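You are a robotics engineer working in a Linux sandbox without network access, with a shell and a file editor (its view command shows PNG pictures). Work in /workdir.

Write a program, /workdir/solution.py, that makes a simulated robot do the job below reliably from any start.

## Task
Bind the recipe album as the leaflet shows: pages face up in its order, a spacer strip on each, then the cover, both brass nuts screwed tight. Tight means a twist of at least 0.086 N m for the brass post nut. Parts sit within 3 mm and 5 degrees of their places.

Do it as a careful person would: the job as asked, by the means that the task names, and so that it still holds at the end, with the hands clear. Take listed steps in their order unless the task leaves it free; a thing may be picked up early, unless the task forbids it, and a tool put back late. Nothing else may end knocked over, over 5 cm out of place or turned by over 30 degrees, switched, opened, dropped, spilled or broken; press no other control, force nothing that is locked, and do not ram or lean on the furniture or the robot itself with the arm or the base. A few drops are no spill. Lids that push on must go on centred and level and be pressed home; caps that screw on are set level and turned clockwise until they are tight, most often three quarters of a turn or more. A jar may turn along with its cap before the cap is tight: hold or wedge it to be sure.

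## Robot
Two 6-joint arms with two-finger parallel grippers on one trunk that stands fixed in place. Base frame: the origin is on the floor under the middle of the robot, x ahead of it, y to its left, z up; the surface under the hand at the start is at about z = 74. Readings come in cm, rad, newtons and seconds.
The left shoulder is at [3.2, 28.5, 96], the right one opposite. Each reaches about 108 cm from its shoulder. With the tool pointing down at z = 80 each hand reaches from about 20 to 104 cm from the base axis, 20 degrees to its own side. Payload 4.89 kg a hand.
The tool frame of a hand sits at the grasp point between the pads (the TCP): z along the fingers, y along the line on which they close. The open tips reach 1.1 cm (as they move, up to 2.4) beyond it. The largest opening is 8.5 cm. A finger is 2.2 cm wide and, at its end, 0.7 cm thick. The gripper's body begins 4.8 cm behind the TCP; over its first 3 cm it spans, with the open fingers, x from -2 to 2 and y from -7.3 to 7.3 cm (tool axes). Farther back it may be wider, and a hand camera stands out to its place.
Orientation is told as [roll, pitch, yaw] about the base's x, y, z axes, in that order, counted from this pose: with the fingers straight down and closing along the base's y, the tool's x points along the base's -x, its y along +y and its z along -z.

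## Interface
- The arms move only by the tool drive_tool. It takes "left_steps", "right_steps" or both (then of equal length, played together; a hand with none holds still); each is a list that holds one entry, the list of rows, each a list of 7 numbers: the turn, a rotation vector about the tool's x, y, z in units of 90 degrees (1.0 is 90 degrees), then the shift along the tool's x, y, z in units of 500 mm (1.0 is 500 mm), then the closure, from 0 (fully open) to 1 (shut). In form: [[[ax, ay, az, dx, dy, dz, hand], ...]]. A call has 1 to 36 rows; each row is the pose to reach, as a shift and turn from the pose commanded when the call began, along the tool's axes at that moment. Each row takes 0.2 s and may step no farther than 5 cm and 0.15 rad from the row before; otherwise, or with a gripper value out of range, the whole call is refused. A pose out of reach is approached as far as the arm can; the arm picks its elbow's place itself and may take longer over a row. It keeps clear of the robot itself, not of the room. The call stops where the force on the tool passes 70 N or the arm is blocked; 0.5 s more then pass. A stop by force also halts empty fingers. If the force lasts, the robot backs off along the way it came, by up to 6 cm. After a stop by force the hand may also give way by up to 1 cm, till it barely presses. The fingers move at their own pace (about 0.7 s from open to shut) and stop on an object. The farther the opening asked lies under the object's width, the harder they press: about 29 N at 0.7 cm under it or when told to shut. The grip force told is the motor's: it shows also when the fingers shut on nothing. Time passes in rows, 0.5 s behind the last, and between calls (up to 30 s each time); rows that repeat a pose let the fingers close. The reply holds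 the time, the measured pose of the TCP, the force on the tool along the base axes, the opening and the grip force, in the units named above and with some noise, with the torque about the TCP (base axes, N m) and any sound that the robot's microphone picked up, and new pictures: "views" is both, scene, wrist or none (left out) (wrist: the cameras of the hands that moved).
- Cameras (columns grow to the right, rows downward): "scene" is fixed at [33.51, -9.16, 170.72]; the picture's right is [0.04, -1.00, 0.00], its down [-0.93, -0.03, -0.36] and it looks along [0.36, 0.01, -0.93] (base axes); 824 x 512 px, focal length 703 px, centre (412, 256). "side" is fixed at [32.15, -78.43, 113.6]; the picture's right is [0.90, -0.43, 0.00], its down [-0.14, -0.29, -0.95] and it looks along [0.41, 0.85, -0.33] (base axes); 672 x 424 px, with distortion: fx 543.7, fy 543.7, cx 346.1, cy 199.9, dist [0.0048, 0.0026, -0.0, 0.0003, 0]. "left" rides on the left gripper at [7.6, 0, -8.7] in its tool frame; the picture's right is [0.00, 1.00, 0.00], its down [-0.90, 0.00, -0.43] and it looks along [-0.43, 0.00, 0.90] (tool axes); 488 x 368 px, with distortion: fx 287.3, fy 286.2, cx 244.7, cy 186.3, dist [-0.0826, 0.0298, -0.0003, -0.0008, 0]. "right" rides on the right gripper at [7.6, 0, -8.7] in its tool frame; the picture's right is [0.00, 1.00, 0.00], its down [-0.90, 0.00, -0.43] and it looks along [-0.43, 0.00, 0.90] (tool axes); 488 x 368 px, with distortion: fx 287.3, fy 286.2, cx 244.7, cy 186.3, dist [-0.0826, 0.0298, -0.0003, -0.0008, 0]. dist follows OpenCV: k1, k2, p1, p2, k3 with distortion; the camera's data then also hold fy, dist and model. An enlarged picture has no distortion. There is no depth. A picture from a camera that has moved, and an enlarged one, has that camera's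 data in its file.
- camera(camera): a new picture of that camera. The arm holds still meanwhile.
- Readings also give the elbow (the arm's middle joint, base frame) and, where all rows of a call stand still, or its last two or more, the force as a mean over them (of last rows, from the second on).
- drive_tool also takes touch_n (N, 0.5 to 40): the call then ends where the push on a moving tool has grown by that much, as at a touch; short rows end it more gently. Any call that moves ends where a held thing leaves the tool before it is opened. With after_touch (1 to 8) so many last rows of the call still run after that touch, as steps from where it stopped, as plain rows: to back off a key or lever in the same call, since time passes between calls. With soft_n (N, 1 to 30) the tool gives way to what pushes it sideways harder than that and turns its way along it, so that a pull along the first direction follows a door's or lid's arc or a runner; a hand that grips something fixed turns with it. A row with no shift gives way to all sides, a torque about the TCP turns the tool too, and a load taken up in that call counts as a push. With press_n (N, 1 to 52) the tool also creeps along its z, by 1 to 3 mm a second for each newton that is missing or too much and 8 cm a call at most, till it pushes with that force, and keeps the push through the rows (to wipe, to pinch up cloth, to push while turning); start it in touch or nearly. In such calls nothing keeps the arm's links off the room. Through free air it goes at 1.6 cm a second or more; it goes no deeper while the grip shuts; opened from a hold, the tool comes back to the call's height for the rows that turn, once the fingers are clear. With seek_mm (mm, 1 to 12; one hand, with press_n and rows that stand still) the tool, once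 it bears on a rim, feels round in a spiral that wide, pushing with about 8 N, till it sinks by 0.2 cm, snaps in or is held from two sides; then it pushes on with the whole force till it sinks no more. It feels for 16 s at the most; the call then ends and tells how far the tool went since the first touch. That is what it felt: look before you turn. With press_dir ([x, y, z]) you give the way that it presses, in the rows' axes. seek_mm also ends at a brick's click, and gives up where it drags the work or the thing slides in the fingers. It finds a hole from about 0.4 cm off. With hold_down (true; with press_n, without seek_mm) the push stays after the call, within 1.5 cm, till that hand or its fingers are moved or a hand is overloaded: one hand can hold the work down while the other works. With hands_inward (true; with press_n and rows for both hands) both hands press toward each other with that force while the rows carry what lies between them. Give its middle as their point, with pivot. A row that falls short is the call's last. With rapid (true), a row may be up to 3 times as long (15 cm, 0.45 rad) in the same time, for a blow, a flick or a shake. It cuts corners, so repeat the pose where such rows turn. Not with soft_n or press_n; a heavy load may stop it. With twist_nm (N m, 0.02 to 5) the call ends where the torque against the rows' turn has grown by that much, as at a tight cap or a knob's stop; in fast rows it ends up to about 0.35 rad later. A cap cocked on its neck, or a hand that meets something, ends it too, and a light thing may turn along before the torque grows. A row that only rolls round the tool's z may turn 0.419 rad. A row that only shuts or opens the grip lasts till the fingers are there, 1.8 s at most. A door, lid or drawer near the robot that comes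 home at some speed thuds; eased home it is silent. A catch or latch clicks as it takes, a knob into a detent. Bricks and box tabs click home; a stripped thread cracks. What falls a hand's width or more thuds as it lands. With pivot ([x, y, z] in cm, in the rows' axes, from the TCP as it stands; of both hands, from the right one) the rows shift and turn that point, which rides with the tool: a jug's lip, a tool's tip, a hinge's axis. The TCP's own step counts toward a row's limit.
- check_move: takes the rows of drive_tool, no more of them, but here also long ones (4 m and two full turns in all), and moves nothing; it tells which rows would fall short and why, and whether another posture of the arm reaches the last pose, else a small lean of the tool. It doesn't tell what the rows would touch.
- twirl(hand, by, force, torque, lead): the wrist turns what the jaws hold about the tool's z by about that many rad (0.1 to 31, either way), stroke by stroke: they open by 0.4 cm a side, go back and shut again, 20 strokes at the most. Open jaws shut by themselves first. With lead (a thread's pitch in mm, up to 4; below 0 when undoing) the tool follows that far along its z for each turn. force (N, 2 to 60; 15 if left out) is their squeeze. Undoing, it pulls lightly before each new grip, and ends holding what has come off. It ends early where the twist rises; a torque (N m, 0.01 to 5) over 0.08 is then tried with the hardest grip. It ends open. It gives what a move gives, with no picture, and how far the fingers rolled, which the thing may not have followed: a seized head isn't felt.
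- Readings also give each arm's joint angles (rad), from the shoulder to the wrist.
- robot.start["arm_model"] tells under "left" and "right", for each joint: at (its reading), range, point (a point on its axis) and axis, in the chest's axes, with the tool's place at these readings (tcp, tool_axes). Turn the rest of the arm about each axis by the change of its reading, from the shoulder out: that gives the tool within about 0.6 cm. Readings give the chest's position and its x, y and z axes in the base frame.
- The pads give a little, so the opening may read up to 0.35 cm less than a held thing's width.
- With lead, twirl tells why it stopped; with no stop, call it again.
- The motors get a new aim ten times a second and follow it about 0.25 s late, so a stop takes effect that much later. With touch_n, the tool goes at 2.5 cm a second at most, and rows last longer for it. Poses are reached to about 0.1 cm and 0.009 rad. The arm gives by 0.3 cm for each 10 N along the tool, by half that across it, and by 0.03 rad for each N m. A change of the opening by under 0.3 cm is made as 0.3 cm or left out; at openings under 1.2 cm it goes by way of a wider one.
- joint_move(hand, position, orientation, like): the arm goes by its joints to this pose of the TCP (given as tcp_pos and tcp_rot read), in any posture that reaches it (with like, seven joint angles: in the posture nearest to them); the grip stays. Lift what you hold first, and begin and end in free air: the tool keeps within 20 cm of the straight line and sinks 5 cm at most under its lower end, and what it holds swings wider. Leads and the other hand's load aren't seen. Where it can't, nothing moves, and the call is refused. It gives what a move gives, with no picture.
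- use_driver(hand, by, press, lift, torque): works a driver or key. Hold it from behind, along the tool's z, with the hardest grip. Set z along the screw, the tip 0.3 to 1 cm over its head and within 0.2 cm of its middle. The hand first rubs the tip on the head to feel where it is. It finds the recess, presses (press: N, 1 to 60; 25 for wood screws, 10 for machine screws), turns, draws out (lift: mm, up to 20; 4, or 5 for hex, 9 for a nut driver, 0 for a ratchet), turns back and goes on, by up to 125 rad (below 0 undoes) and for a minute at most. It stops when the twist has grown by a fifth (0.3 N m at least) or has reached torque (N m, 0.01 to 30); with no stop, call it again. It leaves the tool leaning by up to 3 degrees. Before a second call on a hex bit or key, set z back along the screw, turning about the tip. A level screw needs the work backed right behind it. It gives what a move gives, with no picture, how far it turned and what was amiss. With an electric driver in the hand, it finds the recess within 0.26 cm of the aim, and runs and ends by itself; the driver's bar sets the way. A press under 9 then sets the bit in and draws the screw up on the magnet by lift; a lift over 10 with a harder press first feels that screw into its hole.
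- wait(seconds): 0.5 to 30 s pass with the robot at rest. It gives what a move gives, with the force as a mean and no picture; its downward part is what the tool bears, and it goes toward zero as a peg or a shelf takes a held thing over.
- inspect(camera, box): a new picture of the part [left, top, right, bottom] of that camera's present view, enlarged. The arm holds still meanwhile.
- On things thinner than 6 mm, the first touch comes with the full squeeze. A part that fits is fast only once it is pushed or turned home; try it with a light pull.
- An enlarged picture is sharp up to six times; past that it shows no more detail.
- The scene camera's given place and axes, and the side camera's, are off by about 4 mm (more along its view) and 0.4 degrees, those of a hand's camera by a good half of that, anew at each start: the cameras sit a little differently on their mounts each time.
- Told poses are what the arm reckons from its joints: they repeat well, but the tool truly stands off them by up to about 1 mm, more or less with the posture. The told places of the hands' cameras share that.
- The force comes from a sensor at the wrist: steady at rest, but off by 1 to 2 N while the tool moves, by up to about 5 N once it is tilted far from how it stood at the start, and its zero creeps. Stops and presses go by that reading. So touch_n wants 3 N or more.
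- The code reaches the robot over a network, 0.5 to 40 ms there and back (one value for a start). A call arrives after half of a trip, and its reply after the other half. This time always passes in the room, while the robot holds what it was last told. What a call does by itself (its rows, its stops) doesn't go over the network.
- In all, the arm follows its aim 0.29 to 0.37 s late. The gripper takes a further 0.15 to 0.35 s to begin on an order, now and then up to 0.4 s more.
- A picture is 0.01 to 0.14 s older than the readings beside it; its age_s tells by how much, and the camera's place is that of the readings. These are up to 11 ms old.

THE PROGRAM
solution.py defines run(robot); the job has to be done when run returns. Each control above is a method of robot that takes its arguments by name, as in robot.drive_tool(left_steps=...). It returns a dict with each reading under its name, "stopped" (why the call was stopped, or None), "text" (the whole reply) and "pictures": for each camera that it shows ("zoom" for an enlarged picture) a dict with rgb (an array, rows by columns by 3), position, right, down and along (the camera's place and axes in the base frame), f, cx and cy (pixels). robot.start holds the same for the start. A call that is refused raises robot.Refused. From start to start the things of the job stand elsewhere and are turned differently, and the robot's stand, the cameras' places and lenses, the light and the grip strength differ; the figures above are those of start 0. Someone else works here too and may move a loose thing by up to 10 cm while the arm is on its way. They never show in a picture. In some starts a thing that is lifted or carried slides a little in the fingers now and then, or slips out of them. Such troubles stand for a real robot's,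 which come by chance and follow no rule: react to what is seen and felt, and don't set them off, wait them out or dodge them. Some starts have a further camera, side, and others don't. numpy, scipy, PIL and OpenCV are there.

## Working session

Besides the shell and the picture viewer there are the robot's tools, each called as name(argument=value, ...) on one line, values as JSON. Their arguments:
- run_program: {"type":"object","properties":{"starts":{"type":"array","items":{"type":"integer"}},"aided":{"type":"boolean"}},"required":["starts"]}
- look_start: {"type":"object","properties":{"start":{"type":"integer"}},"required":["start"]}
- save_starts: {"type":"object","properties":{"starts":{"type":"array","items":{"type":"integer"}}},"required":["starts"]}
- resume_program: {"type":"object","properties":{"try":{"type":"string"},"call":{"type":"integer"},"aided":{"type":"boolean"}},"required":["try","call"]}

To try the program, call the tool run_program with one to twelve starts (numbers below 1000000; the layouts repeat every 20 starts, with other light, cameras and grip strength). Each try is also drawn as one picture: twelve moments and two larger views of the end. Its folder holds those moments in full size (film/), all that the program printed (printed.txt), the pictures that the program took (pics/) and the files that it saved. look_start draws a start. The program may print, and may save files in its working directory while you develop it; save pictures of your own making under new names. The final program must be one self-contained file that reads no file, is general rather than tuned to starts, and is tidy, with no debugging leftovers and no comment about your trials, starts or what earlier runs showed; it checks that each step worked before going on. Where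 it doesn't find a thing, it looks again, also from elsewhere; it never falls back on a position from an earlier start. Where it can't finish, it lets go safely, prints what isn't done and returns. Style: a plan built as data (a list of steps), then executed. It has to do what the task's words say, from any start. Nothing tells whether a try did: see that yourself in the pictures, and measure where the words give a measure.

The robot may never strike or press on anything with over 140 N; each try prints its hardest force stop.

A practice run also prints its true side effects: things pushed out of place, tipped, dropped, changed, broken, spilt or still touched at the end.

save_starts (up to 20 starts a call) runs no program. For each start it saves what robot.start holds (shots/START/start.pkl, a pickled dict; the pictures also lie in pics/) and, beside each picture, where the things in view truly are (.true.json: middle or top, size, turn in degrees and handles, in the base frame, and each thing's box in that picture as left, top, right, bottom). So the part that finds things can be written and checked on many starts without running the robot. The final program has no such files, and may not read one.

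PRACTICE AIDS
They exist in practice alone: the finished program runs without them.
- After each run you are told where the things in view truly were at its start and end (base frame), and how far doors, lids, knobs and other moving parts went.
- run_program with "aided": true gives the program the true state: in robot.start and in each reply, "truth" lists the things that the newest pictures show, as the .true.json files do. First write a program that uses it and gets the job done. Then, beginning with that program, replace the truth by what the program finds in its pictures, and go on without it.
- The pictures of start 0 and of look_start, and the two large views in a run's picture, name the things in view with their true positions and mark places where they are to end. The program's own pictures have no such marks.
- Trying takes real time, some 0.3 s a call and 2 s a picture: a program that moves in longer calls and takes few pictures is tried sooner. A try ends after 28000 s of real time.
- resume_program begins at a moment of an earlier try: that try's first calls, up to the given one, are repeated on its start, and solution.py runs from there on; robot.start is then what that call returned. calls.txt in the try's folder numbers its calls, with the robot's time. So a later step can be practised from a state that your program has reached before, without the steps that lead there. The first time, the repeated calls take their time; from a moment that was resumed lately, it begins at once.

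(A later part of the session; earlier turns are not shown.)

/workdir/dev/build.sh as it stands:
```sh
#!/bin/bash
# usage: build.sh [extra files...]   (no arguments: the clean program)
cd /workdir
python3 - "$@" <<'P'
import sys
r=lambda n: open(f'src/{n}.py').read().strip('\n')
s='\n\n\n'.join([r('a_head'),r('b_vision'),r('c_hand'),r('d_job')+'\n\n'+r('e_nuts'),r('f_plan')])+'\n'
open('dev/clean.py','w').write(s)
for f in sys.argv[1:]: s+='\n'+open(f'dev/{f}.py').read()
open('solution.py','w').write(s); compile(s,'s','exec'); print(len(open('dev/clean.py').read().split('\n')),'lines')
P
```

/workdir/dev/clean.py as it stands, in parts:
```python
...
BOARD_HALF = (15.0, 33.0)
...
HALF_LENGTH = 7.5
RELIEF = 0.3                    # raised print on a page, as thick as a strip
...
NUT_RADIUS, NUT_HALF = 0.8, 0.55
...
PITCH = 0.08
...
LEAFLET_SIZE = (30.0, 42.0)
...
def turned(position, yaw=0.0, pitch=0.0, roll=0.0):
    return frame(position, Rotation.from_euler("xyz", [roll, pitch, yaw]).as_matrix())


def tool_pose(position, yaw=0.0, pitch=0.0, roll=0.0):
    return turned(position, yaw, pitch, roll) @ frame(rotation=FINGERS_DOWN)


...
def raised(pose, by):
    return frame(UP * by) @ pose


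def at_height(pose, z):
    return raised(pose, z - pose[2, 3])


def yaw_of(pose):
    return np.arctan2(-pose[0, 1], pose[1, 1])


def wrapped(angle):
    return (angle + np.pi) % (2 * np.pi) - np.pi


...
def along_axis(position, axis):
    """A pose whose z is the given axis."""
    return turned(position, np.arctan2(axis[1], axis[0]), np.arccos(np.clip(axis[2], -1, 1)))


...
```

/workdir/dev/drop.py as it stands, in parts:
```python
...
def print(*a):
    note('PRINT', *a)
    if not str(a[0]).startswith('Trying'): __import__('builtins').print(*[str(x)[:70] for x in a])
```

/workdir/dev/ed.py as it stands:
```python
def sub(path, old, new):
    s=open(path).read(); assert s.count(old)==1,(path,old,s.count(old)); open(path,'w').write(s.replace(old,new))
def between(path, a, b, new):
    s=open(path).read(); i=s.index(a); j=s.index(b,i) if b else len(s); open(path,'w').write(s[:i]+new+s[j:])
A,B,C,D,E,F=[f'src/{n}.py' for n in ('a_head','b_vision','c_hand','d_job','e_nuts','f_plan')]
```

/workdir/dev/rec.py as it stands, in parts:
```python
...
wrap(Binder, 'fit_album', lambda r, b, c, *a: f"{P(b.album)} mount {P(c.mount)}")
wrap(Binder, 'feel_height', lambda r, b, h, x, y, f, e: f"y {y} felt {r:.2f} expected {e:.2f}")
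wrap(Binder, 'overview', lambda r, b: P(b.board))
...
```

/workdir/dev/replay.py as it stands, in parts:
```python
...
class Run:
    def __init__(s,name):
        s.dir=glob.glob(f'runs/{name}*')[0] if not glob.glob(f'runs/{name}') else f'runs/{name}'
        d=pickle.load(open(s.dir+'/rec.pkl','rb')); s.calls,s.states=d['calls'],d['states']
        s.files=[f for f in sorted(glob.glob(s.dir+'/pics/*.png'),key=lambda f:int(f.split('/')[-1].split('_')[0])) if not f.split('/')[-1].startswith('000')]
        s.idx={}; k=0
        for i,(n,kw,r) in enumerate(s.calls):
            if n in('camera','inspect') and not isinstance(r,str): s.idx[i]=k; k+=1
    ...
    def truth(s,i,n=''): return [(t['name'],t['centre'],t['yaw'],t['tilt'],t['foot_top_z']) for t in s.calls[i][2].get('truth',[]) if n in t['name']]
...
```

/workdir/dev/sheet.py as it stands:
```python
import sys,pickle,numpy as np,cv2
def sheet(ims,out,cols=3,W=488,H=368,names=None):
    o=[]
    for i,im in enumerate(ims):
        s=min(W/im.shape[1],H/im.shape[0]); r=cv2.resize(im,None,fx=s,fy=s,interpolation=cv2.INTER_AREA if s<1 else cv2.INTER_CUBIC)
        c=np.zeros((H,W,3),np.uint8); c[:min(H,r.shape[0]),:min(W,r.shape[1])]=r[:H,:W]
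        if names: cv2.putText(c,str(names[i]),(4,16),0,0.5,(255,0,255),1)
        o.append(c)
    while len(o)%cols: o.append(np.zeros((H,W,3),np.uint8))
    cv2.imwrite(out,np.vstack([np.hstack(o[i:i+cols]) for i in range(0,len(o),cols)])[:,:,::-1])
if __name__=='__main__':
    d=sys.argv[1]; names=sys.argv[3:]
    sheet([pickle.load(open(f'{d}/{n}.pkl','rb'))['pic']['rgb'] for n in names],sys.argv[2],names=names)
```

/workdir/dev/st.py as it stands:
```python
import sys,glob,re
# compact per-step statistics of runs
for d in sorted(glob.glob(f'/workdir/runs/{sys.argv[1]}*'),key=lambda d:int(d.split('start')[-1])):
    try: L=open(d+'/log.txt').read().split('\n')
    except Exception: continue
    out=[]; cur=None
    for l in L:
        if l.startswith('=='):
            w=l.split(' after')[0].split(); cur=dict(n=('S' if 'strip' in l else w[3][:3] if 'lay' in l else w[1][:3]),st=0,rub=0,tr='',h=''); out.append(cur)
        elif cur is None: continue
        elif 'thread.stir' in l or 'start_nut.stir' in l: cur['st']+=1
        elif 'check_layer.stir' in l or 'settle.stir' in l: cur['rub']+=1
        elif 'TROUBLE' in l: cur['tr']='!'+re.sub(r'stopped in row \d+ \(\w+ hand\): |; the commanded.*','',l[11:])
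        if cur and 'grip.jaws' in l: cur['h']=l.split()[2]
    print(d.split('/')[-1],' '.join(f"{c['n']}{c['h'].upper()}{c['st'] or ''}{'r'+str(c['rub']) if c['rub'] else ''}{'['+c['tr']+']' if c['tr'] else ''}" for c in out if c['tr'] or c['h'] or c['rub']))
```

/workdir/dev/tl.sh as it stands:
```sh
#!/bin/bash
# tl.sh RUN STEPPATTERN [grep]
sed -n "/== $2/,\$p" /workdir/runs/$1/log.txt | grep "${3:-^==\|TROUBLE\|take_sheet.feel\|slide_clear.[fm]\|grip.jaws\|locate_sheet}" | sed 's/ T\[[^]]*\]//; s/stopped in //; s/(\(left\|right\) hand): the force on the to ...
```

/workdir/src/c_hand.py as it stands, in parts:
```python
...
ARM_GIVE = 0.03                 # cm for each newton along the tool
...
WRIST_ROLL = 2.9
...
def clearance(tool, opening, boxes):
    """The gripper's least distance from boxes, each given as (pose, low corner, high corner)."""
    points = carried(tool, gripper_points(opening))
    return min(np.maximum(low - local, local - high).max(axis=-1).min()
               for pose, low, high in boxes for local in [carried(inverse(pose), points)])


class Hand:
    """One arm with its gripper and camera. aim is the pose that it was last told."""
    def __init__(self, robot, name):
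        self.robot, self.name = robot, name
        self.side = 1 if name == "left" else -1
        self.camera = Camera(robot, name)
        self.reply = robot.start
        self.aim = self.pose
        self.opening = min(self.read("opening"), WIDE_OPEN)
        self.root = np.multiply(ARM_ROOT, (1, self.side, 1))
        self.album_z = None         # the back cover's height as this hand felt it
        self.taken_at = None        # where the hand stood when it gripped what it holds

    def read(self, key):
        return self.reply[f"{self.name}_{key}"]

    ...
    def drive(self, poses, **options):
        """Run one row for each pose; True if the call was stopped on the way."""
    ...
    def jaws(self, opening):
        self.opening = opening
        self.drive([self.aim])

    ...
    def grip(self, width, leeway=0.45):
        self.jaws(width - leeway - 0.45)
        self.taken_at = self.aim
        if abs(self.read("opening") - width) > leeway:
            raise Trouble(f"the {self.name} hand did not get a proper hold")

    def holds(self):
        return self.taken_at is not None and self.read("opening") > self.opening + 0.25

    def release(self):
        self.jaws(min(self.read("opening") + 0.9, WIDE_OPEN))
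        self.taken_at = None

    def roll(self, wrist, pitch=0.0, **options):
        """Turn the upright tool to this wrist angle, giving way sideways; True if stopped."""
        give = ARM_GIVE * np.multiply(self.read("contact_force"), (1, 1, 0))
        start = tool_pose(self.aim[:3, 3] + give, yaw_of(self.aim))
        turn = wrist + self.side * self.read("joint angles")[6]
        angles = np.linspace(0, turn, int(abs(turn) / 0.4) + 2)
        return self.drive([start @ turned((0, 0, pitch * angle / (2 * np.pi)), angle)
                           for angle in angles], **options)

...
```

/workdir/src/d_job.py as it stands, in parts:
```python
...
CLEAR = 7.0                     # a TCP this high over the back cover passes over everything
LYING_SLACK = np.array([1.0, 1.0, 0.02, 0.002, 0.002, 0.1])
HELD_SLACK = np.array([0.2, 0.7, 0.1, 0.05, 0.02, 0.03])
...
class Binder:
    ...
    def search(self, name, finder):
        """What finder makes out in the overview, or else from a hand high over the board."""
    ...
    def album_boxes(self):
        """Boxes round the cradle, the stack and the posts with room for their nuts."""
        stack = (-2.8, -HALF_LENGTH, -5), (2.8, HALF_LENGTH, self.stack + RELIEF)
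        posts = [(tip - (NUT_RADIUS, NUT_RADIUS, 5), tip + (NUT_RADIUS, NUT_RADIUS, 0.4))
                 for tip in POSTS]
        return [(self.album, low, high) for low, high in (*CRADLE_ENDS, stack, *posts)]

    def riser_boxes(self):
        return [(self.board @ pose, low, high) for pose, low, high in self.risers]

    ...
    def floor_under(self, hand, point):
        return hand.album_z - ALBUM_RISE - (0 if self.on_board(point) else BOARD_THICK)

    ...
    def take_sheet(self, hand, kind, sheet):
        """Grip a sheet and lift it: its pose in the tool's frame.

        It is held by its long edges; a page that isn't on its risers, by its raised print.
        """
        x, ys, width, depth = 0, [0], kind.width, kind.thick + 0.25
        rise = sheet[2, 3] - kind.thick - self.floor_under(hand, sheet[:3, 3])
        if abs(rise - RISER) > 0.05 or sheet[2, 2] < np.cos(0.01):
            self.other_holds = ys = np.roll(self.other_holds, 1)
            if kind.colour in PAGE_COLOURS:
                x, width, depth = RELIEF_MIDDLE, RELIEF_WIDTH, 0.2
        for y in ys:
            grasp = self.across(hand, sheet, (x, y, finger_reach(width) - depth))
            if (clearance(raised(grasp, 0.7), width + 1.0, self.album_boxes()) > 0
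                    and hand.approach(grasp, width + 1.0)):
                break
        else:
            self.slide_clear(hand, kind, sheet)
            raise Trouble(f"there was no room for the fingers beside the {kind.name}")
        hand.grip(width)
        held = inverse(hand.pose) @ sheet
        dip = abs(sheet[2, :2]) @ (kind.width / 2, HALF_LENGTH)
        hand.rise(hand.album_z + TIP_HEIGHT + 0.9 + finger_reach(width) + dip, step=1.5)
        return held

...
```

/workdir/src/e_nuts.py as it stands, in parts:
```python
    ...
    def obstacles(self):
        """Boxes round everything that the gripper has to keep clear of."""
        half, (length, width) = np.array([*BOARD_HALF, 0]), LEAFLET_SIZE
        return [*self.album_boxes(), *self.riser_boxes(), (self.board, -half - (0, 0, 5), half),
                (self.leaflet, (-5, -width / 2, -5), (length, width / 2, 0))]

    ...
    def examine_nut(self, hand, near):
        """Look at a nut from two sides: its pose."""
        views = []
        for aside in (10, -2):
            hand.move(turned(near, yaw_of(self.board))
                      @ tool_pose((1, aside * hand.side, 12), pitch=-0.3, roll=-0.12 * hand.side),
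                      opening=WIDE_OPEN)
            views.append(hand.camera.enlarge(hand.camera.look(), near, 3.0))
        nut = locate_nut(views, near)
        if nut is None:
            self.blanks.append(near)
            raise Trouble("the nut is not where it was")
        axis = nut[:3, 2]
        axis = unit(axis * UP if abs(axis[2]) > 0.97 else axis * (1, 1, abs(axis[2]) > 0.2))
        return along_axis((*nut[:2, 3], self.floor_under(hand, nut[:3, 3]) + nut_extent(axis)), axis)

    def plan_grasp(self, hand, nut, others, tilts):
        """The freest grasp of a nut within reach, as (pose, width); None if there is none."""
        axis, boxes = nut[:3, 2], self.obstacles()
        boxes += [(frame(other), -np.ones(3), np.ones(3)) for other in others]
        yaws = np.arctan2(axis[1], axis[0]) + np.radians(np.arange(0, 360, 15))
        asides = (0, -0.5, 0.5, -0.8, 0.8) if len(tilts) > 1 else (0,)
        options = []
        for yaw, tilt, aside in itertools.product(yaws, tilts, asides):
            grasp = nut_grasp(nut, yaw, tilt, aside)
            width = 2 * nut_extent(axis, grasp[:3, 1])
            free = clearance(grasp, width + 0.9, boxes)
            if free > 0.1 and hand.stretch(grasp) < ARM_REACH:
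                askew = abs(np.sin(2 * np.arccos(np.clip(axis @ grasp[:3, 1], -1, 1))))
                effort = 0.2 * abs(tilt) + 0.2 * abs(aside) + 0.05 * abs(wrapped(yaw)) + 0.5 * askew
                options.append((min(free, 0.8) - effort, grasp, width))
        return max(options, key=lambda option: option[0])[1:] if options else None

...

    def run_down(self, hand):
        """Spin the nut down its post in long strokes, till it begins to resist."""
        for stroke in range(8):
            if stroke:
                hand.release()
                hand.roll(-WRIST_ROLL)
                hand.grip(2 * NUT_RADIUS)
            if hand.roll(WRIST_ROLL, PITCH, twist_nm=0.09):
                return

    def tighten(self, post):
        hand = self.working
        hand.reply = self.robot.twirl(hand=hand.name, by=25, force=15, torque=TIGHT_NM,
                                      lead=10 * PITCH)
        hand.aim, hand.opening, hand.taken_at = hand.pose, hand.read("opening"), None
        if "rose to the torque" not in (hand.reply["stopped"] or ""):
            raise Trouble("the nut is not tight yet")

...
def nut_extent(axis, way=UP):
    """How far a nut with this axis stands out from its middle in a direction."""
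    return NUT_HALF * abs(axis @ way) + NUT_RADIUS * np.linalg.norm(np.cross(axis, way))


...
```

```bash
cd /workdir && python3 - <<'P'
import pickle,glob,re,collections
snd=collections.Counter()
for d in sorted(glob.glob('runs/024*')):
    r=pickle.load(open(d+'/rec.pkl','rb'))
    st=r['states'][max(r['states'])][1]
    print(d[9:],[round(h[1],2) for h in st['hands'].values()],end='; ')
    for n,kw,rep in r['calls']:
        if not isinstance(rep,str):
            for k in rep:
                if 'sound' in k or 'hear' in k: snd[str(rep[k])[:50]]+=1
print(snd); print(r['calls'][-1][2].keys())
exec(open('dev/ed.py').read())
sub(C,'''        self.jaws(width - leeway - 0.45)
''','''        self.free_force = self.read("contact_force")
        self.jaws(width - leeway - 0.45)
''')
sub(C,'''        self.taken_at = None        # where''','''        self.free_force = None      # what the force sensor read just before the last grip
        self.taken_at = None        # where''')
between(C,'    def roll(self','        turn = wrist','''    def roll(self, wrist, pitch=0.0, **options):
        """Turn the upright tool to this wrist angle, giving way to what it holds; True if stopped."""
        push = np.subtract(self.read("contact_force"), self.free_force) * self.holds()
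        start = tool_pose(self.aim[:3, 3] + ARM_GIVE * push * (1, 1, 0), yaw_of(self.aim))
''')
between(E,'    def run_down(self','    def tighten','''    def run_down(self, hand):
        """Spin the nut down its post in long strokes, till it resists twice in a row."""
        resisted = 0
        for stroke in range(10):
            if stroke:
                hand.release()
                hand.roll(-WRIST_ROLL)
                hand.grip(2 * NUT_RADIUS)
            resisted = resisted + 1 if hand.roll(WRIST_ROLL, PITCH, twist_nm=0.09) else 0
            if resisted == 2:
                return

''')
sub(E,"0.05 * abs(wrapped(yaw)) + 0.5 * askew","0.05 * abs(wrapped(yaw)) + askew")
sub(E,"min(free, 0.8) - effort","min(free, 0.5) - effort")
sub(E,'''        half, (length, width) = np.array([*BOARD_HALF, 0]), LEAFLET_SIZE
        return [*self.album_boxes(), *self.riser_boxes(), (self.board, -half - (0, 0, 5), half),
''','''        (x, y), (length, width) = BOARD_HALF, LEAFLET_SIZE
        return [*self.album_boxes(), *self.riser_boxes(), (self.board, (-x, -y, -5), (x, y, -GRAZE)),
''')
sub(D,"(2.8, HALF_LENGTH, self.stack + RELIEF)","(2.8, HALF_LENGTH, self.stack - GRAZE)")
sub(D,"clearance(raised(grasp, 0.7)","clearance(raised(grasp, GRAZE)")
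sub(D,'''LYING_SLACK =''','''GRAZE = 0.3                     # a box ends this far under a surface that things may lie on
LYING_SLACK =''')
sub(E,'''        return along_axis((*nut[:2, 3], self.floor_under(hand, nut[:3, 3]) + nut_extent(axis)), axis)
''','''        for surface in (self.floor_under(hand, nut[:3, 3]), hand.album_z + self.stack):
            if abs(surface + nut_extent(axis) - nut[2, 3]) < 0.4:
                nut = at_height(nut, surface + nut_extent(axis))
        return along_axis(nut[:3, 3], axis)
''')
sub('dev/rec.py',"lambda r, b, h, x, y, f, e:","lambda r, b, h, x, y, e:")
P
cat > dev/f_nuts.py <<'E'
DROP['what'] = ('screw a',)
E
dev/build.sh rec drop f_nuts
```

```text
start11 [np.float64(76.5), np.float64(76.48)]; start18 [np.float64(76.5), np.float64(76.52)]; start23 [np.float64(76.48), np.float64(76.45)]; start29 [np.float64(76.52), np.float64(76.52)]; start33 [np.float64(76.5), np.float64(76.45)]; start35 [np.float64(76.49), np.float64(76.53)]; start37 [np.float64(76.5), np.float64(76.49)]; start39 [np.float64(76.52), np.float64(76.49)]; start4 [np.float64(76.52), np.float64(76.52)]; start7 [np.float64(76.49), np.float64(76.53)]; Counter()
dict_keys(['stopped', 'text', 'taken', 'truth', 'pictures'])
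1352 lines
```

```bash
cd /workdir && python3 - <<'P'
import pickle,glob,re,collections
snd=collections.Counter()
for d in sorted(glob.glob('runs/02[34]*')):
    r=pickle.load(open(d+'/rec.pkl','rb'))
    for n,kw,rep in r['calls']:
        if not isinstance(rep,str):
            for l in rep.get('text','').split('\n'):
                if re.search('crack|thud|click|sound|heard',l): snd[l[:90]]+=1
print(snd.most_common(6))
print([rep['text'] for n,kw,rep in r['calls'] if n=='twirl'][0][:700])
P
```

```text
[]
clock: 687.9
left_tcp_pos: [66.13, -4.26, 81.28]
left_tcp_rot: [0.005, 0.005, 0.944]
left_contact_force: [0.6, -0.6, 0.8]
left_mean force: [0.49, -0.48, 0.63]
left_wrist_torque: [0.07, 0.1, 0.04]
left_opening: 2.48
left_grasp_force: 0.1
left_joint angles: [0.476, 0.813, 0.0, 1.285, 2.091, 1.566, 1.421]
left_elbow: [33.09, 27.21, 125.21]
right_tcp_pos: [44.97, -46.0, 97.9]
right_tcp_rot: [0.0, -0.003, 1.569]
right_contact_force: [0.0, 0.5, 0.6]
right_mean force: [-0.11, 0.64, 0.51]
right_wrist_torque: [-0.04, 0.01, -0.02]
right_opening: 8.53
right_grasp_force: 0.0
right_joint angles: [-0.454, -0.218, 0.0, 2.192, 1.972, 1.567, -2.023]
right_elbow: [-1.99, -37.3, 137.51]
chest position: [-0.01,
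```

run_program(starts=[19,23,40,41,46,50,52,54], aided=true)

```text
start 19: the program ran to its end; ended at 862 s after 554 calls; force stops 0; side effects: none; picture: runs/025_start19/film.png
truly, at the start (base frame, cm): red recipe page middle [82.7, 34.0, 76.1], turned -90.0 degrees; spacer strip middle [65.5, 11.0, 76.0], turned -90.0 degrees; yellow recipe page middle [82.7, -12.0, 76.1], turned -90.0 degrees; spacer strip middle [61.0, 11.0, 76.0], turned -90.0 degrees; teal recipe page middle [63.3, 34.0, 76.1], turned -90.0 degrees; spacer strip middle [65.5, -12.0, 76.0], turned -90.0 degrees; pink recipe page middle [73.0, 34.0, 76.1], turned -90.0 degrees; spacer strip middle [61.0, -12.0, 76.0], turned -90.0 degrees; album title cover middle [73.5, -12.0, 76.0], turned -90.0 degrees; brass post nut middle [91.8, 30.1, 74.8], turned 48.0 degrees; brass post nut middle [81.5, 1.9, 75.6], turned 150.0 degrees; album back cover middle [74.0, 11.0, 77.9], turned -90.0 degrees; grey project board middle [73.0, 11.0, 75.5], turned -90.0 degrees
truly, at the end (base frame, cm): red recipe page middle [73.9, 11.0, 76.8], turned -90.0 degrees; spacer strip middle [75.9, 11.0, 76.9], turned -90.0 degrees; yellow recipe page middle [73.9, 11.1, 77.3], turned -89.0 degrees; spacer strip middle [75.9, 11.1, 77.4], turned -89.0 degrees; teal recipe page middle [74.0, 11.1, 77.8], turned -89.0 degrees; spacer strip middle [75.9, 11.1, 77.9], turned -89.0 degrees; pink recipe page middle [73.9, 11.0, 78.3], turned -89.0 degrees; spacer strip middle [75.9, 11.1, 78.4], turned -89.0 degrees; album title cover middle [74.0, 11.1, 78.7], turned -89.0 degrees; brass post nut middle [81.8, 28.6, 75.9], turned -119.0 degrees; brass post nut middle [76.0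, 6.0, 79.3], turned 25.0 degrees
Not done: screw a nut onto the left post; tighten the left nut; check 
clock 861.8 real 1166 calls 555

start 23: the program ran to its end; ended at 1072 s after 626 calls; force stops 0; side effects: none; picture: runs/025_start23/film.png
truly, at the start (base frame, cm): red recipe page middle [72.7, 24.0, 76.1], turned -90.0 degrees; spacer strip middle [55.5, 1.0, 76.0], turned -90.0 degrees; yellow recipe page middle [72.7, -22.0, 76.1], turned -90.0 degrees; spacer strip middle [51.0, 1.0, 76.0], turned -90.0 degrees; teal recipe page middle [53.3, 24.0, 76.1], turned -90.0 degrees; spacer strip middle [55.5, -22.0, 76.0], turned -90.0 degrees; pink recipe page middle [63.0, 24.0, 76.1], turned -90.0 degrees; spacer strip middle [51.0, -22.0, 76.0], turned -90.0 degrees; album title cover middle [63.5, -22.0, 76.0], turned -90.0 degrees; brass post nut middle [70.0, 10.0, 75.6], turned -175.0 degrees; brass post nut middle [63.4, -12.1, 75.6], turned 66.0 degrees; album back cover middle [64.0, 1.0, 77.9], turned -90.0 degrees; grey project board middle [63.0, 1.0, 75.5], turned -90.0 degrees; album leaflet middle [91.0, 11.1, 87.3], turned -92.0 degrees
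truly, at the end (base frame, cm): red recipe page middle [64.0, 0.9, 76.8], turned -90.0 degrees; spacer strip middle [66.0, 0.9, 76.9], turned -90.0 degrees; yellow recipe page middle [64.0, 0.9, 77.3], turned -89.0 degrees; spacer strip middle [66.1, 0.9, 77.4], turned -90.0 degrees; teal recipe page middle [64.1, 0.9, 77.8], turned -90.0 degrees; spacer strip middle [66.1, 1.0, 77.9], turned -90.0 degrees; pink recipe page middle [64.0, 0.9, 78.3], turned -90.0 degrees; spacer strip middle [66.1, 0.9, 78.4], turned -90.0 degrees; album title cover middle [64.1, 1.0, 78.6], turned -90.0 degrees; brass post nut middle [66.0, 5.9, 79.3], turned 57.0 degrees; brass post nut middle [66.1, -4.1, 79.3], turned -148.0 degrees
The album is bound: red, yellow, teal, pink, the cover, both nuts tigh
clock 1072.4 real 1537 calls 627

start 40: the program ran to its end; ended at 1163 s after 535 calls; force stops 0; side effects: none; picture: runs/025_start40/film.png
truly, at the start (base frame, cm): red recipe page middle [77.7, 19.0, 76.1], turned -90.0 degrees; spacer strip middle [60.5, -4.0, 76.0], turned -90.0 degrees; yellow recipe page middle [77.7, -27.0, 76.1], turned -90.0 degrees; spacer strip middle [56.0, -4.0, 76.0], turned -90.0 degrees; teal recipe page middle [58.3, 19.0, 76.1], turned -90.0 degrees; spacer strip middle [60.5, -27.0, 76.0], turned -90.0 degrees; pink recipe page middle [68.0, 19.0, 76.1], turned -90.0 degrees; spacer strip middle [56.0, -27.0, 76.0], turned -90.0 degrees; album title cover middle [68.5, -27.0, 76.0], turned -90.0 degrees; brass post nut middle [75.0, -14.4, 75.6], turned 31.0 degrees; brass post nut middle [76.9, -3.2, 75.6], turned 61.0 degrees; album back cover middle [69.0, -4.0, 77.9], turned -90.0 degrees; grey project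 board middle [68.0, -4.0, 75.5], turned -90.0 degrees
truly, at the end (base frame, cm): red recipe page middle [69.1, -4.0, 76.8], turned -90.0 degrees; spacer strip middle [71.1, -4.0, 76.9], turned -90.0 degrees; yellow recipe page middle [69.1, -4.0, 77.3], turned -90.0 degrees; spacer strip middle [71.1, -4.0, 77.4], turned -90.0 degrees; teal recipe page middle [69.1, -4.0, 77.8], turned -90.0 degrees; spacer strip middle [71.1, -3.9, 77.9], turned -90.0 degrees; pink recipe page middle [69.1, -4.0, 78.3], turned -90.0 degrees; spacer strip middle [71.1, -4.0, 78.4], turned -90.0 degrees; album title cover middle [69.1, -3.9, 78.7], turned -91.0 degrees; brass post nut middle [71.1, -9.0, 79.3], turned -140.0 degrees; brass post nut middle [76.9, -3.1, 75.6], turned 61.0 degrees
Not done: tighten the right nut; check the right nut; screw a nut onto
clock 1162.5 real 1972 calls 536

start 41: the program ran to its end; ended at 891 s after 549 calls; force stops 0; side effects: none; picture: runs/025_start41/film.png
truly, at the start (base frame, cm): red recipe page middle [72.7, 29.0, 76.1], turned -90.0 degrees; spacer strip middle [55.5, 6.0, 76.0], turned -90.0 degrees; yellow recipe page middle [72.7, -17.0, 76.1], turned -90.0 degrees; spacer strip middle [51.0, 6.0, 76.0], turned -90.0 degrees; teal recipe page middle [53.3, 29.0, 76.1], turned -90.0 degrees; spacer strip middle [55.5, -17.0, 76.0], turned -90.0 degrees; pink recipe page middle [63.0, 29.0, 76.1], turned -90.0 degrees; spacer strip middle [51.0, -17.0, 76.0], turned -90.0 degrees; album title cover middle [63.5, -17.0, 76.0], turned -90.0 degrees; brass post nut middle [71.1, -6.7, 75.6], turned -76.0 degrees; brass post nut middle [63.8, -5.1, 75.6], turned 149.0 degrees; album back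 cover middle [64.0, 6.0, 77.9], turned -90.0 degrees; grey project board middle [63.0, 6.0, 75.5], turned -90.0 degrees; album leaflet middle [90.1, -4.1, 87.3], turned -89.0 degrees
truly, at the end (base frame, cm): red recipe page middle [64.0, 5.9, 76.8], turned -90.0 degrees; spacer strip middle [66.0, 5.9, 76.9], turned -90.0 degrees; yellow recipe page middle [64.0, 5.9, 77.3], turned -90.0 degrees; spacer strip middle [66.1, 5.9, 77.4], turned -90.0 degrees; teal recipe page middle [64.0, 5.9, 77.8], turned -90.0 degrees; spacer strip middle [66.0, 5.9, 77.9], turned -90.0 degrees; pink recipe page middle [64.0, 5.9, 78.3], turned -89.0 degrees; spacer strip middle [66.0, 5.9, 78.4], turned -89.0 degrees; album title cover middle [64.1, 5.9, 78.6], turned -89.0 degrees; brass post nut middle [66.0, 10.9, 79.3], turned -166.0 degrees; brass post nut middle [66.1, 0.9, 79.3], turned 152.0 degrees
The album is bound: red, yellow, teal, pink, the cover, both nuts tigh
clock 890.6 real 1288 calls 550

start 46: the program ran to its end; ended at 337 s after 206 calls; force stops 0; side effects: none; picture: runs/025_start46/film.png
truly, at the start (base frame, cm): red recipe page middle [72.7, 24.0, 76.1], turned -90.0 degrees; spacer strip middle [55.5, 1.0, 76.0], turned -90.0 degrees; yellow recipe page middle [72.7, -22.0, 76.1], turned -90.0 degrees; spacer strip middle [51.0, 1.0, 76.0], turned -90.0 degrees; teal recipe page middle [53.3, 24.0, 76.1], turned -90.0 degrees; spacer strip middle [55.5, -22.0, 76.0], turned -90.0 degrees; pink recipe page middle [63.0, 24.0, 76.1], turned -90.0 degrees; spacer strip middle [51.0, -22.0, 76.0], turned -90.0 degrees; album title cover middle [63.5, -22.0, 76.0], turned -90.0 degrees; brass post nut middle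 [69.2, 2.7, 75.6], turned 91.0 degrees; brass post nut middle [75.3, -5.6, 75.6], turned 87.0 degrees; album back cover middle [64.0, 1.0, 77.9], turned -90.0 degrees; grey project board middle [63.0, 1.0, 75.5], turned -90.0 degrees
truly, at the end (base frame, cm): red recipe page middle [64.1, 0.9, 76.8], turned -90.0 degrees; spacer strip middle [66.0, 1.0, 76.9], turned -90.0 degrees; yellow recipe page middle [70.2, -2.0, 76.1], turned -91.0 degrees; spacer strip middle [51.0, 1.0, 76.0], turned -90.0 degrees; teal recipe page middle [53.3, 24.0, 76.1], turned -90.0 degrees; spacer strip middle [55.5, -22.0, 76.0], turned -90.0 degrees; pink recipe page middle [63.0, 24.0, 76.1], turned -90.0 degrees; spacer strip middle [51.0, -22.0, 76.0], turned -90.0 degrees; album title cover middle [63.5, -22.0, 76.0], turned -90.0 degrees; brass post nut middle [69.2, 2.7, 75.6], turned 91.0 degrees; brass post nut middle [75.3, -5.6, 75.6], turned 86.0 degrees
Not done: lay the yellow page; seat the yellow page; lay a strip on th
clock 336.9 real 334 calls 207

start 50: the program ran to its end; ended at 1002 s after 591 calls; force stops 0; side effects: none; picture: runs/025_start50/film.png
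truly, at the start (base frame, cm): red recipe page middle [77.7, 24.0, 76.1], turned -90.0 degrees; spacer strip middle [60.5, 1.0, 76.0], turned -90.0 degrees; yellow recipe page middle [77.7, -22.0, 76.1], turned -90.0 degrees; spacer strip middle [56.0, 1.0, 76.0], turned -90.0 degrees; teal recipe page middle [58.3, 24.0, 76.1], turned -90.0 degrees; spacer strip middle [60.5, -22.0, 76.0], turned -90.0 degrees; pink recipe page middle [68.0, 24.0, 76.1], turned -90.0 degrees; spacer strip middle [56.0, -22.0, 76.0], turned -90.0 degrees; album title cover middle [68.5, -22.0, 76.0], turned -90.0 degrees; brass post nut middle [77.4, -11.8, 75.6], turned 167.0 degrees; brass post nut middle [78.6, 10.7, 75.6], turned -44.0 degrees; album back cover middle [69.0, 1.0, 77.9], turned -90.0 degrees; grey project board middle [68.0, 1.0, 75.5], turned -90.0 degrees; album leaflet middle [95.4, 2.7, 87.3], turned -89.0 degrees
truly, at the end (base frame, cm): red recipe page middle [69.0, 0.9, 76.8], turned -91.0 degrees; spacer strip middle [71.0, 0.9, 76.9], turned -90.0 degrees; yellow recipe page middle [68.9, 1.0, 77.3], turned -91.0 degrees; spacer strip middle [71.0, 0.9, 77.4], turned -90.0 degrees; teal recipe page middle [69.0, 1.0, 77.8], turned -91.0 degrees; spacer strip middle [71.0, 1.0, 77.9], turned -91.0 degrees; pink recipe page middle [69.0, 1.0, 78.3], turned -91.0 degrees; spacer strip middle [71.0, 1.0, 78.4], turned -91.0 degrees; album title cover middle [69.0, 1.1, 78.7], turned -91.0 degrees; brass post nut middle [70.9, -4.0, 79.3], turned -118.0 degrees; brass post nut middle [71.1, 6.0, 79.3], turned -161.0 degrees
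The album is bound: red, yellow, teal, pink, the cover, both nuts tigh
clock 1001.7 real 1371 calls 592

start 52: the program ran to its end; ended at 1049 s after 634 calls; force stops 0; side effects: none; picture: runs/025_start52/film.png
truly, at the start (base frame, cm): red recipe page middle [82.7, 24.0, 76.1], turned -90.0 degrees; spacer strip middle [65.5, 1.0, 76.0], turned -90.0 degrees; yellow recipe page middle [82.7, -22.0, 76.1], turned -90.0 degrees; spacer strip middle [61.0, 1.0, 76.0], turned -90.0 degrees; teal recipe page middle [63.3, 24.0, 76.1], turned -90.0 degrees; spacer strip middle [65.5, -22.0, 76.0], turned -90.0 degrees; pink recipe page middle [73.0, 24.0, 76.1], turned -90.0 degrees; spacer strip middle [61.0, -22.0, 76.0], turned -90.0 degrees; album title cover middle [73.5, -22.0, 76.0], turned -90.0 degrees; brass post nut middle [87.3, -11.0, 75.6], turned -58.0 degrees; brass post nut middle [81.6, -7.8, 75.6], turned 78.0 degrees; album back cover middle [74.0, 1.0, 77.9], turned -90.0 degrees; grey project board middle [73.0, 1.0, 75.5], turned -90.0 degrees
truly, at the end (base frame, cm): red recipe page middle [74.1, 1.0, 76.8], turned -90.0 degrees; spacer strip middle [76.0, 1.0, 76.9], turned -90.0 degrees; yellow recipe page middle [74.1, 1.0, 77.3], turned -90.0 degrees; spacer strip middle [76.1, 1.0, 77.4], turned -90.0 degrees; teal recipe page middle [74.0, 1.0, 77.8], turned -90.0 degrees; spacer strip middle [76.1, 1.1, 77.9], turned -90.0 degrees; pink recipe page middle [74.0, 1.1, 78.3], turned -90.0 degrees; spacer strip middle [76.1, 1.1, 78.4], turned -90.0 degrees; album title cover middle [74.1, 1.1, 78.7], turned -90.0 degrees; brass post nut middle [76.0, 6.1, 79.3], turned 58.0 degrees; brass post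 nut middle [76.1, -3.9, 79.3], turned 65.0 degrees
The album is bound: red, yellow, teal, pink, the cover, both nuts tigh
clock 1048.9 real 1433 calls 635

start 54: the program ran to its end; ended at 835 s after 523 calls; force stops 0; side effects: none; picture: runs/025_start54/film.png
truly, at the start (base frame, cm): red recipe page middle [77.7, 24.0, 76.1], turned -90.0 degrees; spacer strip middle [60.5, 1.0, 76.0], turned -90.0 degrees; yellow recipe page middle [77.7, -22.0, 76.1], turned -90.0 degrees; spacer strip middle [56.0, 1.0, 76.0], turned -90.0 degrees; teal recipe page middle [58.3, 24.0, 76.1], turned -90.0 degrees; spacer strip middle [60.5, -22.0, 76.0], turned -90.0 degrees; pink recipe page middle [68.0, 24.0, 76.1], turned -90.0 degrees; spacer strip middle [56.0, -22.0, 76.0], turned -90.0 degrees; album title cover middle [68.5, -22.0, 76.0], turned -90.0 degrees; brass post nut middle [71.9, 12.0, 75.6], turned 50.0 degrees; brass post nut middle [75.4, -0.8, 75.6], turned -80.0 degrees; album back cover middle [69.0, 1.0, 77.9], turned -90.0 degrees; grey project board middle [68.0, 1.0, 75.5], turned -90.0 degrees
truly, at the end (base frame, cm): red recipe page middle [68.9, 0.9, 76.8], turned -90.0 degrees; spacer strip middle [70.9, 0.9, 76.9], turned -90.0 degrees; yellow recipe page middle [68.9, 1.0, 77.3], turned -90.0 degrees; spacer strip middle [70.9, 0.9, 77.4], turned -90.0 degrees; teal recipe page middle [69.0, 0.9, 77.8], turned -90.0 degrees; spacer strip middle [71.0, 1.0, 77.9], turned -90.0 degrees; pink recipe page middle [69.0, 0.9, 78.3], turned -90.0 degrees; spacer strip middle [71.0, 1.0, 78.4], turned -90.0 degrees; album title cover middle [69.0, 1.0, 78.7], turned -90.0 degrees; brass post nut middle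 [71.0, -4.1, 79.3], turned -44.0 degrees; brass post nut middle [73.1, 2.6, 75.6], turned -15.0 degrees
Not done: screw a nut onto the left post; tighten the left nut; check 
clock 835.0 real 1213 calls 524
```

```bash
cd /workdir && cat > dev/st.sh <<'E'
python3 /workdir/dev/st.py $1 | sed 's/the fingers met something on the way to the [a-z]*\( page\| strip\| cover\)\?/MET/g; s/the [a-z]* hand did not get a proper hold/NOHOLD/g; s/there was no room for the fingers beside the [a-z]* [a-z]*/SLID/g; s/\[!DROP\]/*/g; s/the [a-z]*\( [a-z]*\)\? is not where it was/NOTTHERE/g; s/the move was the held thing left the tool/LOST/g; s/the nut lies where the fingers can.t get at it/NOGRASP/g; s/the nut is not tight yet/LOOSE/g'
E
chmod +x dev/st.sh; dev/st.sh 025; dev/tl.sh 025_start46 'lay the yellow' '' 22; grep "run_down.roll.*op 1\|tighten" runs/025_start40/log.txt | cut -c1-190 | sed 's/, /,/g'
```

```text
025_start19 redL1 SL3 yelR1 SL3 teaL1 SR1 pinL3 SR2 covR1 scrL* scrL scrL* scr[!NOTTHERE] scrL[!NOHOLD] scrL[!NOHOLD] scrL[!NOHOLD]
025_start23 redL1 SL1 yelR1 SL1 teaL1 SR2 pinL3 sear1 SR1 covR1 scrR* scrR1 scrL* scrL1
025_start40 redL1 SR2 yelR3 SR1 teaL2 SR1 pinL1 SR1 covR1 sear1 scrR* scrR[!LOST] scrR tig[!LOOSE] tig[!LOOSE] tig[!LOOSE] tig[!LOOSE] tig[!LOOSE]
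025_start41 redL1 SL1 yelR2 SL2 teaL2 SR1 pinL1 SR1 covR1 scrR* scrR1 scrR* scrL
025_start46 redL1 SL1 yelR[!LOST] yel[!SLID] yel[!SLID] yel[!SLID] yel[!SLID]
025_start50 redL2 SL1 yelR2 SL1 teaL1 SR1 pinL1 SR1 covR1 scrR* scrR scrL* scrL
025_start52 redL1 SL1 yelR1 SL3 teaL3 SR1 pinL1 SR1 covR1 scrR* scrR scrR* scr[!NOTTHERE] scrR
025_start54 redL1 SL1 yelR1 SL2 teaL3 SR1 pinL3 SR1 covR1 scrL* scrL scrR* scr[!NOTTHERE] scr[!NOTTHERE] scr[!NOTTHERE] scr[!NOTTHERE]
== lay the yellow page after call 117
    > locate_sheet [ 72.71 -22.06  75.99] r[ 0.4  0.2 -0.1]
  #135 217.3 r grip.jaws p[72.68,-22.07,77.65] r[0.002,0.002,1.569] F[0.2,-0.3,-0.1] op 5.4 
!! TROUBLE the move was row 5 (right hand): the held thing left the tool
== lay the yellow page after call 140
    > locate_sheet [70.28 -2.03 75.93] r[ 5.8  0.3 -0.9]
  #155 243.0 r slide_clear.move p[73.0,-2.1,84.23] r[0.002,0.005,-0.021] F[0.1,-0.4,-0.5] op 2.99 
  #156 250.3 r slide_clear.feel p[73.04,-2.11,78.0] r[0.002,0.005,-0.019] F[0.2,-0.3,0.0] op 2.99 
!! TROUBLE there was no room for the fingers beside the yellow page
== lay the yellow page after call 156
    > locate_sheet [70.27 -2.03 75.98] r[ 5.6  0.4 -0.9]
  #171 270.2 r slide_clear.move p[73.03,-2.12,84.2] r[-0.002,0.004,-0.019] F[0.4,-0.6,-0.3] op 3.02 
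  #172 277.3 r slide_clear.feel p[73.05,-2.13,78.07] r[-0.003,0.005,-0.017] F[-0.1,-0.4,0.1] op 3.02 
!! TROUBLE there was no room for the fingers beside the yellow page
== lay the yellow page after call 172
    > locate_sheet [70.29 -2.03 75.94] r[ 5.7  0.4 -0.9]
  #187 297.6 r slide_clear.move p[73.01,-2.04,84.17] r[-0.001,0.0,-0.017] F[-0.1,-0.7,-0.9] op 2.99 
  #188 304.7 r slide_clear.feel p[73.02,-2.06,77.98] r[-0.001,0.0,-0.015] F[-0.1,-0.5,0.0] op 2.99 
!! TROUBLE there was no room for the fingers beside the yellow page
== lay the yellow page after call 188
    > locate_sheet [70.25 -2.06 76.  ] r[ 5.4  0.5 -1. ]
  #203 324.6 r slide_clear.move p[72.95,-2.15,84.13] r[-0.002,0.005,-0.019] F[-0.2,-0.7,-0.5] op 2.99 
  #500 749.5 r run_down.roll p[70.97,-8.86,81.73] r[0.0,-0.003,-2.611] F[-2.2,-3.6,0.1] T[-0.11,0.0,0.03] op 1.61 
  #504 761.1 r run_down.roll p[70.96,-8.85,81.65] r[0.0,-0.004,-2.611] F[-0.8,0.2,-0.3] T[-0.03,-0.08,0.0] op 1.61 
  #508 771.2 r run_down.roll p[71.04,-8.84,81.57] r[0.0,-0.005,-2.62] F[-0.7,-0.2,-0.4] T[-0.05,-0.05,0.03] op 1.61 
  #512 781.0 r run_down.roll p[70.97,-8.85,81.5] r[-0.004,-0.004,-2.606] F[-1.0,0.4,-0.1] T[-0.04,-0.07,0.0] op 1.56 
  #516 791.3 r run_down.roll p[71.02,-8.89,81.44] r[-0.004,-0.002,-2.611] F[-0.6,-0.1,-0.1] T[-0.07,0.01,0.03] op 1.56 
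  #520 802.2 r run_down.roll p[70.96,-8.89,81.34] r[-0.002,0.0,-2.616] F[-0.6,0.1,-0.3] T[-0.01,-0.04,0.02] op 1.56 
  #524 811.8 r run_down.roll p[70.97,-8.87,81.28] r[-0.002,0.0,-1.244] F[0.9,0.5,-0.5] T[-0.05,-0.04,-0.09] op 1.56 STOP stopped in row 14 (right hand): the torque grew by the amount
  #528 818.9 r run_down.roll p[70.96,-8.86,81.26] r[0.0,-0.004,2.693] F[0.0,0.4,-0.3] T[-0.01,-0.04,0.01] op 1.56 STOP stopped in row 4 (right hand): the torque grew by the amount as
== tighten the right nut after call 528 clock 818.9 real 1203
  #529 878.4 r action.tighten p[70.89,-8.89,81.15] r[0.004,0.002,-2.354] F[-0.4,-0.3,-0.3] T[0.05,-0.04,0.01] op 2.53 
PRINT Trying to tighten the right nut: the nut is not tight yet.
== tighten the right nut after call 529 clock 878.4 real 1304
  #530 928.9 r action.tighten p[70.81,-8.94,81.18] r[-0.002,-0.01,0.084] F[-0.4,-0.1,-0.3] T[0.01,-0.05,0.01] op 2.53 STOP it turns too hard,or the strokes slip,at about 0.15 N m
PRINT Trying to tighten the right nut: the nut is not tight yet.
== tighten the right nut after call 530 clock 928.9 real 1403
  #531 1018.0 r action.tighten p[70.91,-8.97,81.19] r[-0.005,-0.014,-0.941] F[-0.5,0.1,-0.3] T[-0.01,-0.05,0.0] op 2.49 
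PRINT Trying to tighten the right nut: the nut is not tight yet.
== tighten the right nut after call 531 clock 1018.0 real 1601
  #532 1088.2 r action.tighten p[70.94,-9.01,81.15] r[0.01,0.0,-2.33] F[-0.3,0.0,-0.4] T[0.02,-0.03,0.0] op 2.53 
PRINT Trying to tighten the right nut: the nut is not tight yet.
== tighten the right nut after call 532 clock 1088.2 real 1789
  #533 1154.9 r action.tighten p[70.96,-9.03,81.16] r[0.003,0.01,-2.326] F[-0.3,-0.2,0.1] T[0.04,0.0,0.01] op 2.53 
PRINT Trying to tighten the right nut: the nut is not tight yet.
PRINT Not done: tighten the right nut; check the right nut; screw a nut onto the left post; tighten the left nut; check the left nut; check the album with the hands clear.
```

```bash
cd /workdir && cat dev/x3.py | head -30; grep -B6 -h "held thing left" runs/025_start46/log.txt runs/024_start11/log.txt runs/025_start40/log.txt| grep "^  #" | cut -c1-150 | sed 's/ T\[[^]]*\]//; s/, /,/g'; python3 - <<'P'
import sys; sys.path.insert(0,'dev')
from replay import *
r=Run('025_start40')
for i in (520,524,528,529,530,531): print(i,r.truth(i,'nut'), r.calls[i][2]['text'].split('chest axes')[1][70:].replace('\n',' | ')[:200])
P
```

```text
def dev_run(robot):
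    h=Hand(robot,'left'); h.opening=0
    def T(): note('RES  T',[(t['centre'],t['tilt']) for t in robot.camera(camera='left')['truth'] if ('strip' in t['name'] or 'back' in t['name'] or 'proj' in t['name']) and t['centre'][0]>60],h.read('contact_force'))
    def at(x,y): 
        p=tool_pose((x,y,82.5),-np.pi/2); h.rise(82.5); h.move(p,opening=0); h.feel(raised(p,-3.8)); note('RES',x,y,h.pose[2,3]-2.42-76.5)
    for y in (-4,6):
        p=tool_pose((66.1,y+0.03,82.5),-np.pi/2); h.rise(82.5); h.move(p,opening=1.8); h.move(raised(p,-1.4)); h.grip(0.5,0.3) if 0 else h.jaws(0); note('RES op',h.read('opening'))
        h.stir([0.15]); h.jaws(1.8); h.rise(82.5); h.jaws(6); T()
    at(66.1,-2.2); at(66.1,4.2); h.rise(85)
  #134 215.4 r approach.feel p[72.68,-22.07,77.64] r[0.002,0.002,1.569] F[0.6,-0.1,0.1] op 6.44 
  #135 217.3 r grip.jaws p[72.68,-22.07,77.65] r[0.002,0.002,1.569] F[0.2,-0.3,-0.1] op 5.4 
  #136 219.1 r rise.move p[72.69,-22.08,82.52] r[0.002,0.002,1.569] F[0.2,0.0,-0.9] op 5.4 
  #137 221.1 r examine_hold.move p[72.64,-4.07,82.5] r[0.002,0.004,1.562] F[0.5,-0.7,-0.4] op 5.4 
  #138 camera right examine_hold
  #139 222.6 r thread.move p[66.57,-0.54,82.3] r[0.0,0.005,1.56] F[0.6,-0.5,-0.3] op 4.28 STOP stopped in row 5 (right hand):
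  #131 208.7 r approach.jaws p[72.8,-21.77,84.14] r[-0.002,0.0,1.572] F[0.4,0.0,0.0] op 6.44 
  #132 209.8 r approach.move p[72.63,-21.98,84.17] r[-0.002,0.0,1.572] F[0.0,-0.1,-0.1] op 6.44 
  #133 211.3 r approach.move p[72.6,-21.98,79.18] r[-0.002,0.0,1.572] F[0.2,-0.1,0.5] op 6.44 
  #134 213.2 r approach.feel p[72.66,-21.98,77.66] r[-0.002,0.0,1.572] F[0.3,0.2,0.2] op 6.44 
  #135 215.2 r grip.jaws p[72.65,-21.97,77.68] r[-0.002,0.0,1.572] F[0.3,0.1,0.4] op 5.4 
  #136 216.9 r rise.move p[72.63,-21.97,82.52] r[-0.002,0.0,1.572] F[0.2,0.2,-0.4] op 5.4 
  #137 218.6 r examine_hold.move p[72.64,-3.93,82.49] r[-0.002,0.003,1.572] F[0.3,0.1,-0.1] op 4.32 STOP stopped in row 6 (ri
  #294 458.4 l approach.jaws p[62.92,23.86,84.18] r[0.002,0.002,-1.569] F[-0.4,-0.1,0.0] op 6.44 
  #295 459.5 l approach.move p[62.99,24.07,84.19] r[0.002,0.002,-1.569] F[-0.3,-0.6,0.0] op 6.44 
  #296 461.0 l approach.move p[62.99,24.07,79.25] r[0.002,0.004,-1.569] F[-0.1,-0.1,0.5] op 6.44 
  #297 463.1 l approach.feel p[62.99,24.06,77.63] r[0.002,0.004,-1.569] F[0.2,-0.5,0.6] op 6.44 
  #298 465.3 l grip.jaws p[62.99,24.06,77.64] r[0.002,0.004,-1.569] F[0.3,0.0,0.8] op 5.4 
  #299 466.6 l rise.move p[62.98,24.08,82.44] r[0.002,0.002,-1.569] F[-0.3,-0.2,-0.2] op 4.32 STOP stopped in row 5 (left ha
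  #466 camera right take_nut
  #467 inspect right take_nut
  #468 704.8 r take_nut.move p[44.04,-0.37,78.14] r[0.0,0.002,0.007] F[-0.6,0.2,-0.3] op 2.53 
  #469 706.9 r take_nut.feel p[44.07,-0.36,76.52] r[0.0,0.002,0.007] F[-0.3,0.4,0.1] op 2.53 
  #470 708.1 r grip.jaws p[44.07,-0.37,76.52] r[0.0,0.002,-0.002] F[-0.7,0.3,0.1] op 1.56 
  #471 710.1 r rise.move p[44.11,-0.35,82.93] r[0.0,0.002,-0.002] F[-0.6,0.4,-0.7] op 0.48 STOP stopped in row 6 (right ha
520 [('brass post nut', [71.1, -8.9, 79.4], 167.0, 0, [78.8, 79.9]), ('brass post nut', [76.9, -3.1, 75.6], 61.0, 0, [75.1, 76.2])] 
524 [('brass post nut', [71.0, -8.9, 79.3], -88.0, 0, [78.8, 79.9]), ('brass post nut', [76.9, -3.1, 75.6], 61.0, 0, [75.1, 76.2])] 4 (right hand): the torque grew by the amount asked; the commanded pose is now the measured one
528 [('brass post nut', [71.0, -8.9, 79.3], -95.0, 0, [78.8, 79.9]), ('brass post nut', [76.9, -3.1, 75.6], 61.0, 0, [75.1, 76.2])]  (right hand): the torque grew by the amount asked; the commanded pose is now the measured one
529 [('brass post nut', [71.0, -8.9, 79.3], -111.0, 0, [78.8, 79.9]), ('brass post nut', [76.9, -3.1, 75.6], 61.0, 0, [75.1, 76.2])] 14.486 | strokes: 7
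530 [('brass post nut', [70.9, -9.0, 79.3], -118.0, 0, [78.8, 79.9]), ('brass post nut', [76.9, -3.1, 75.6], 61.0, 0, [75.1, 76.2])] 6.423 | strokes: 5 | stopped: it turns too hard, or the strokes slip, at about 0.15 N m
531 [('brass post nut', [70.9, -9.0, 79.3], -127.0, 0, [78.8, 79.9]), ('brass post nut', [76.9, -3.1, 75.6], 61.0, 0, [75.1, 76.2])] 14.643 | strokes: 10
```

```bash
cd /workdir; cat > dev/x4.py <<'E'
def dev_run(robot):
    h=Hand(robot,'right'); h.opening=0.7
    def T(rep): return [t['yaw'] for t in rep['truth'] if 'nut' in t['name']][:1]
    print('start',T(robot.camera(camera='right')))
    h.taken_at=h.aim; h.free_force=h.read('contact_force')
    for force,torque in ((40,0.14),(40,0.14),(60,0.2),(30,0.14),(60,0.3)):
        h.reply=robot.twirl(hand='right',by=8,force=force,torque=torque,lead=0.8)
        h.aim,h.opening,h.taken_at=h.pose,h.read('opening'),None
        print(force,torque,h.reply['clock'],T(h.reply),h.reply['text'].split('chest axes')[1][55:].replace('\n',' | ')[:160])
    print([k for k in h.reply if not k.startswith(('left','right'))])
    h.roll(-1.0); t0=h.read('wrist_torque')[2]; h.free_force=h.read('contact_force'); h.jaws(0); print('grip',h.read('grasp_force'),h.read('opening'))
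    for i in range(4):
        h.drive([h.aim@turned((0,0,0),a) for a in (0.05,0.1,0.15,0.15,0.15)]); print(round(h.read('wrist_torque')[2]-t0,3),T(h.reply),end='; ')
    h.release()
E
dev/build.sh rec x4
```

```text
1352 lines
```

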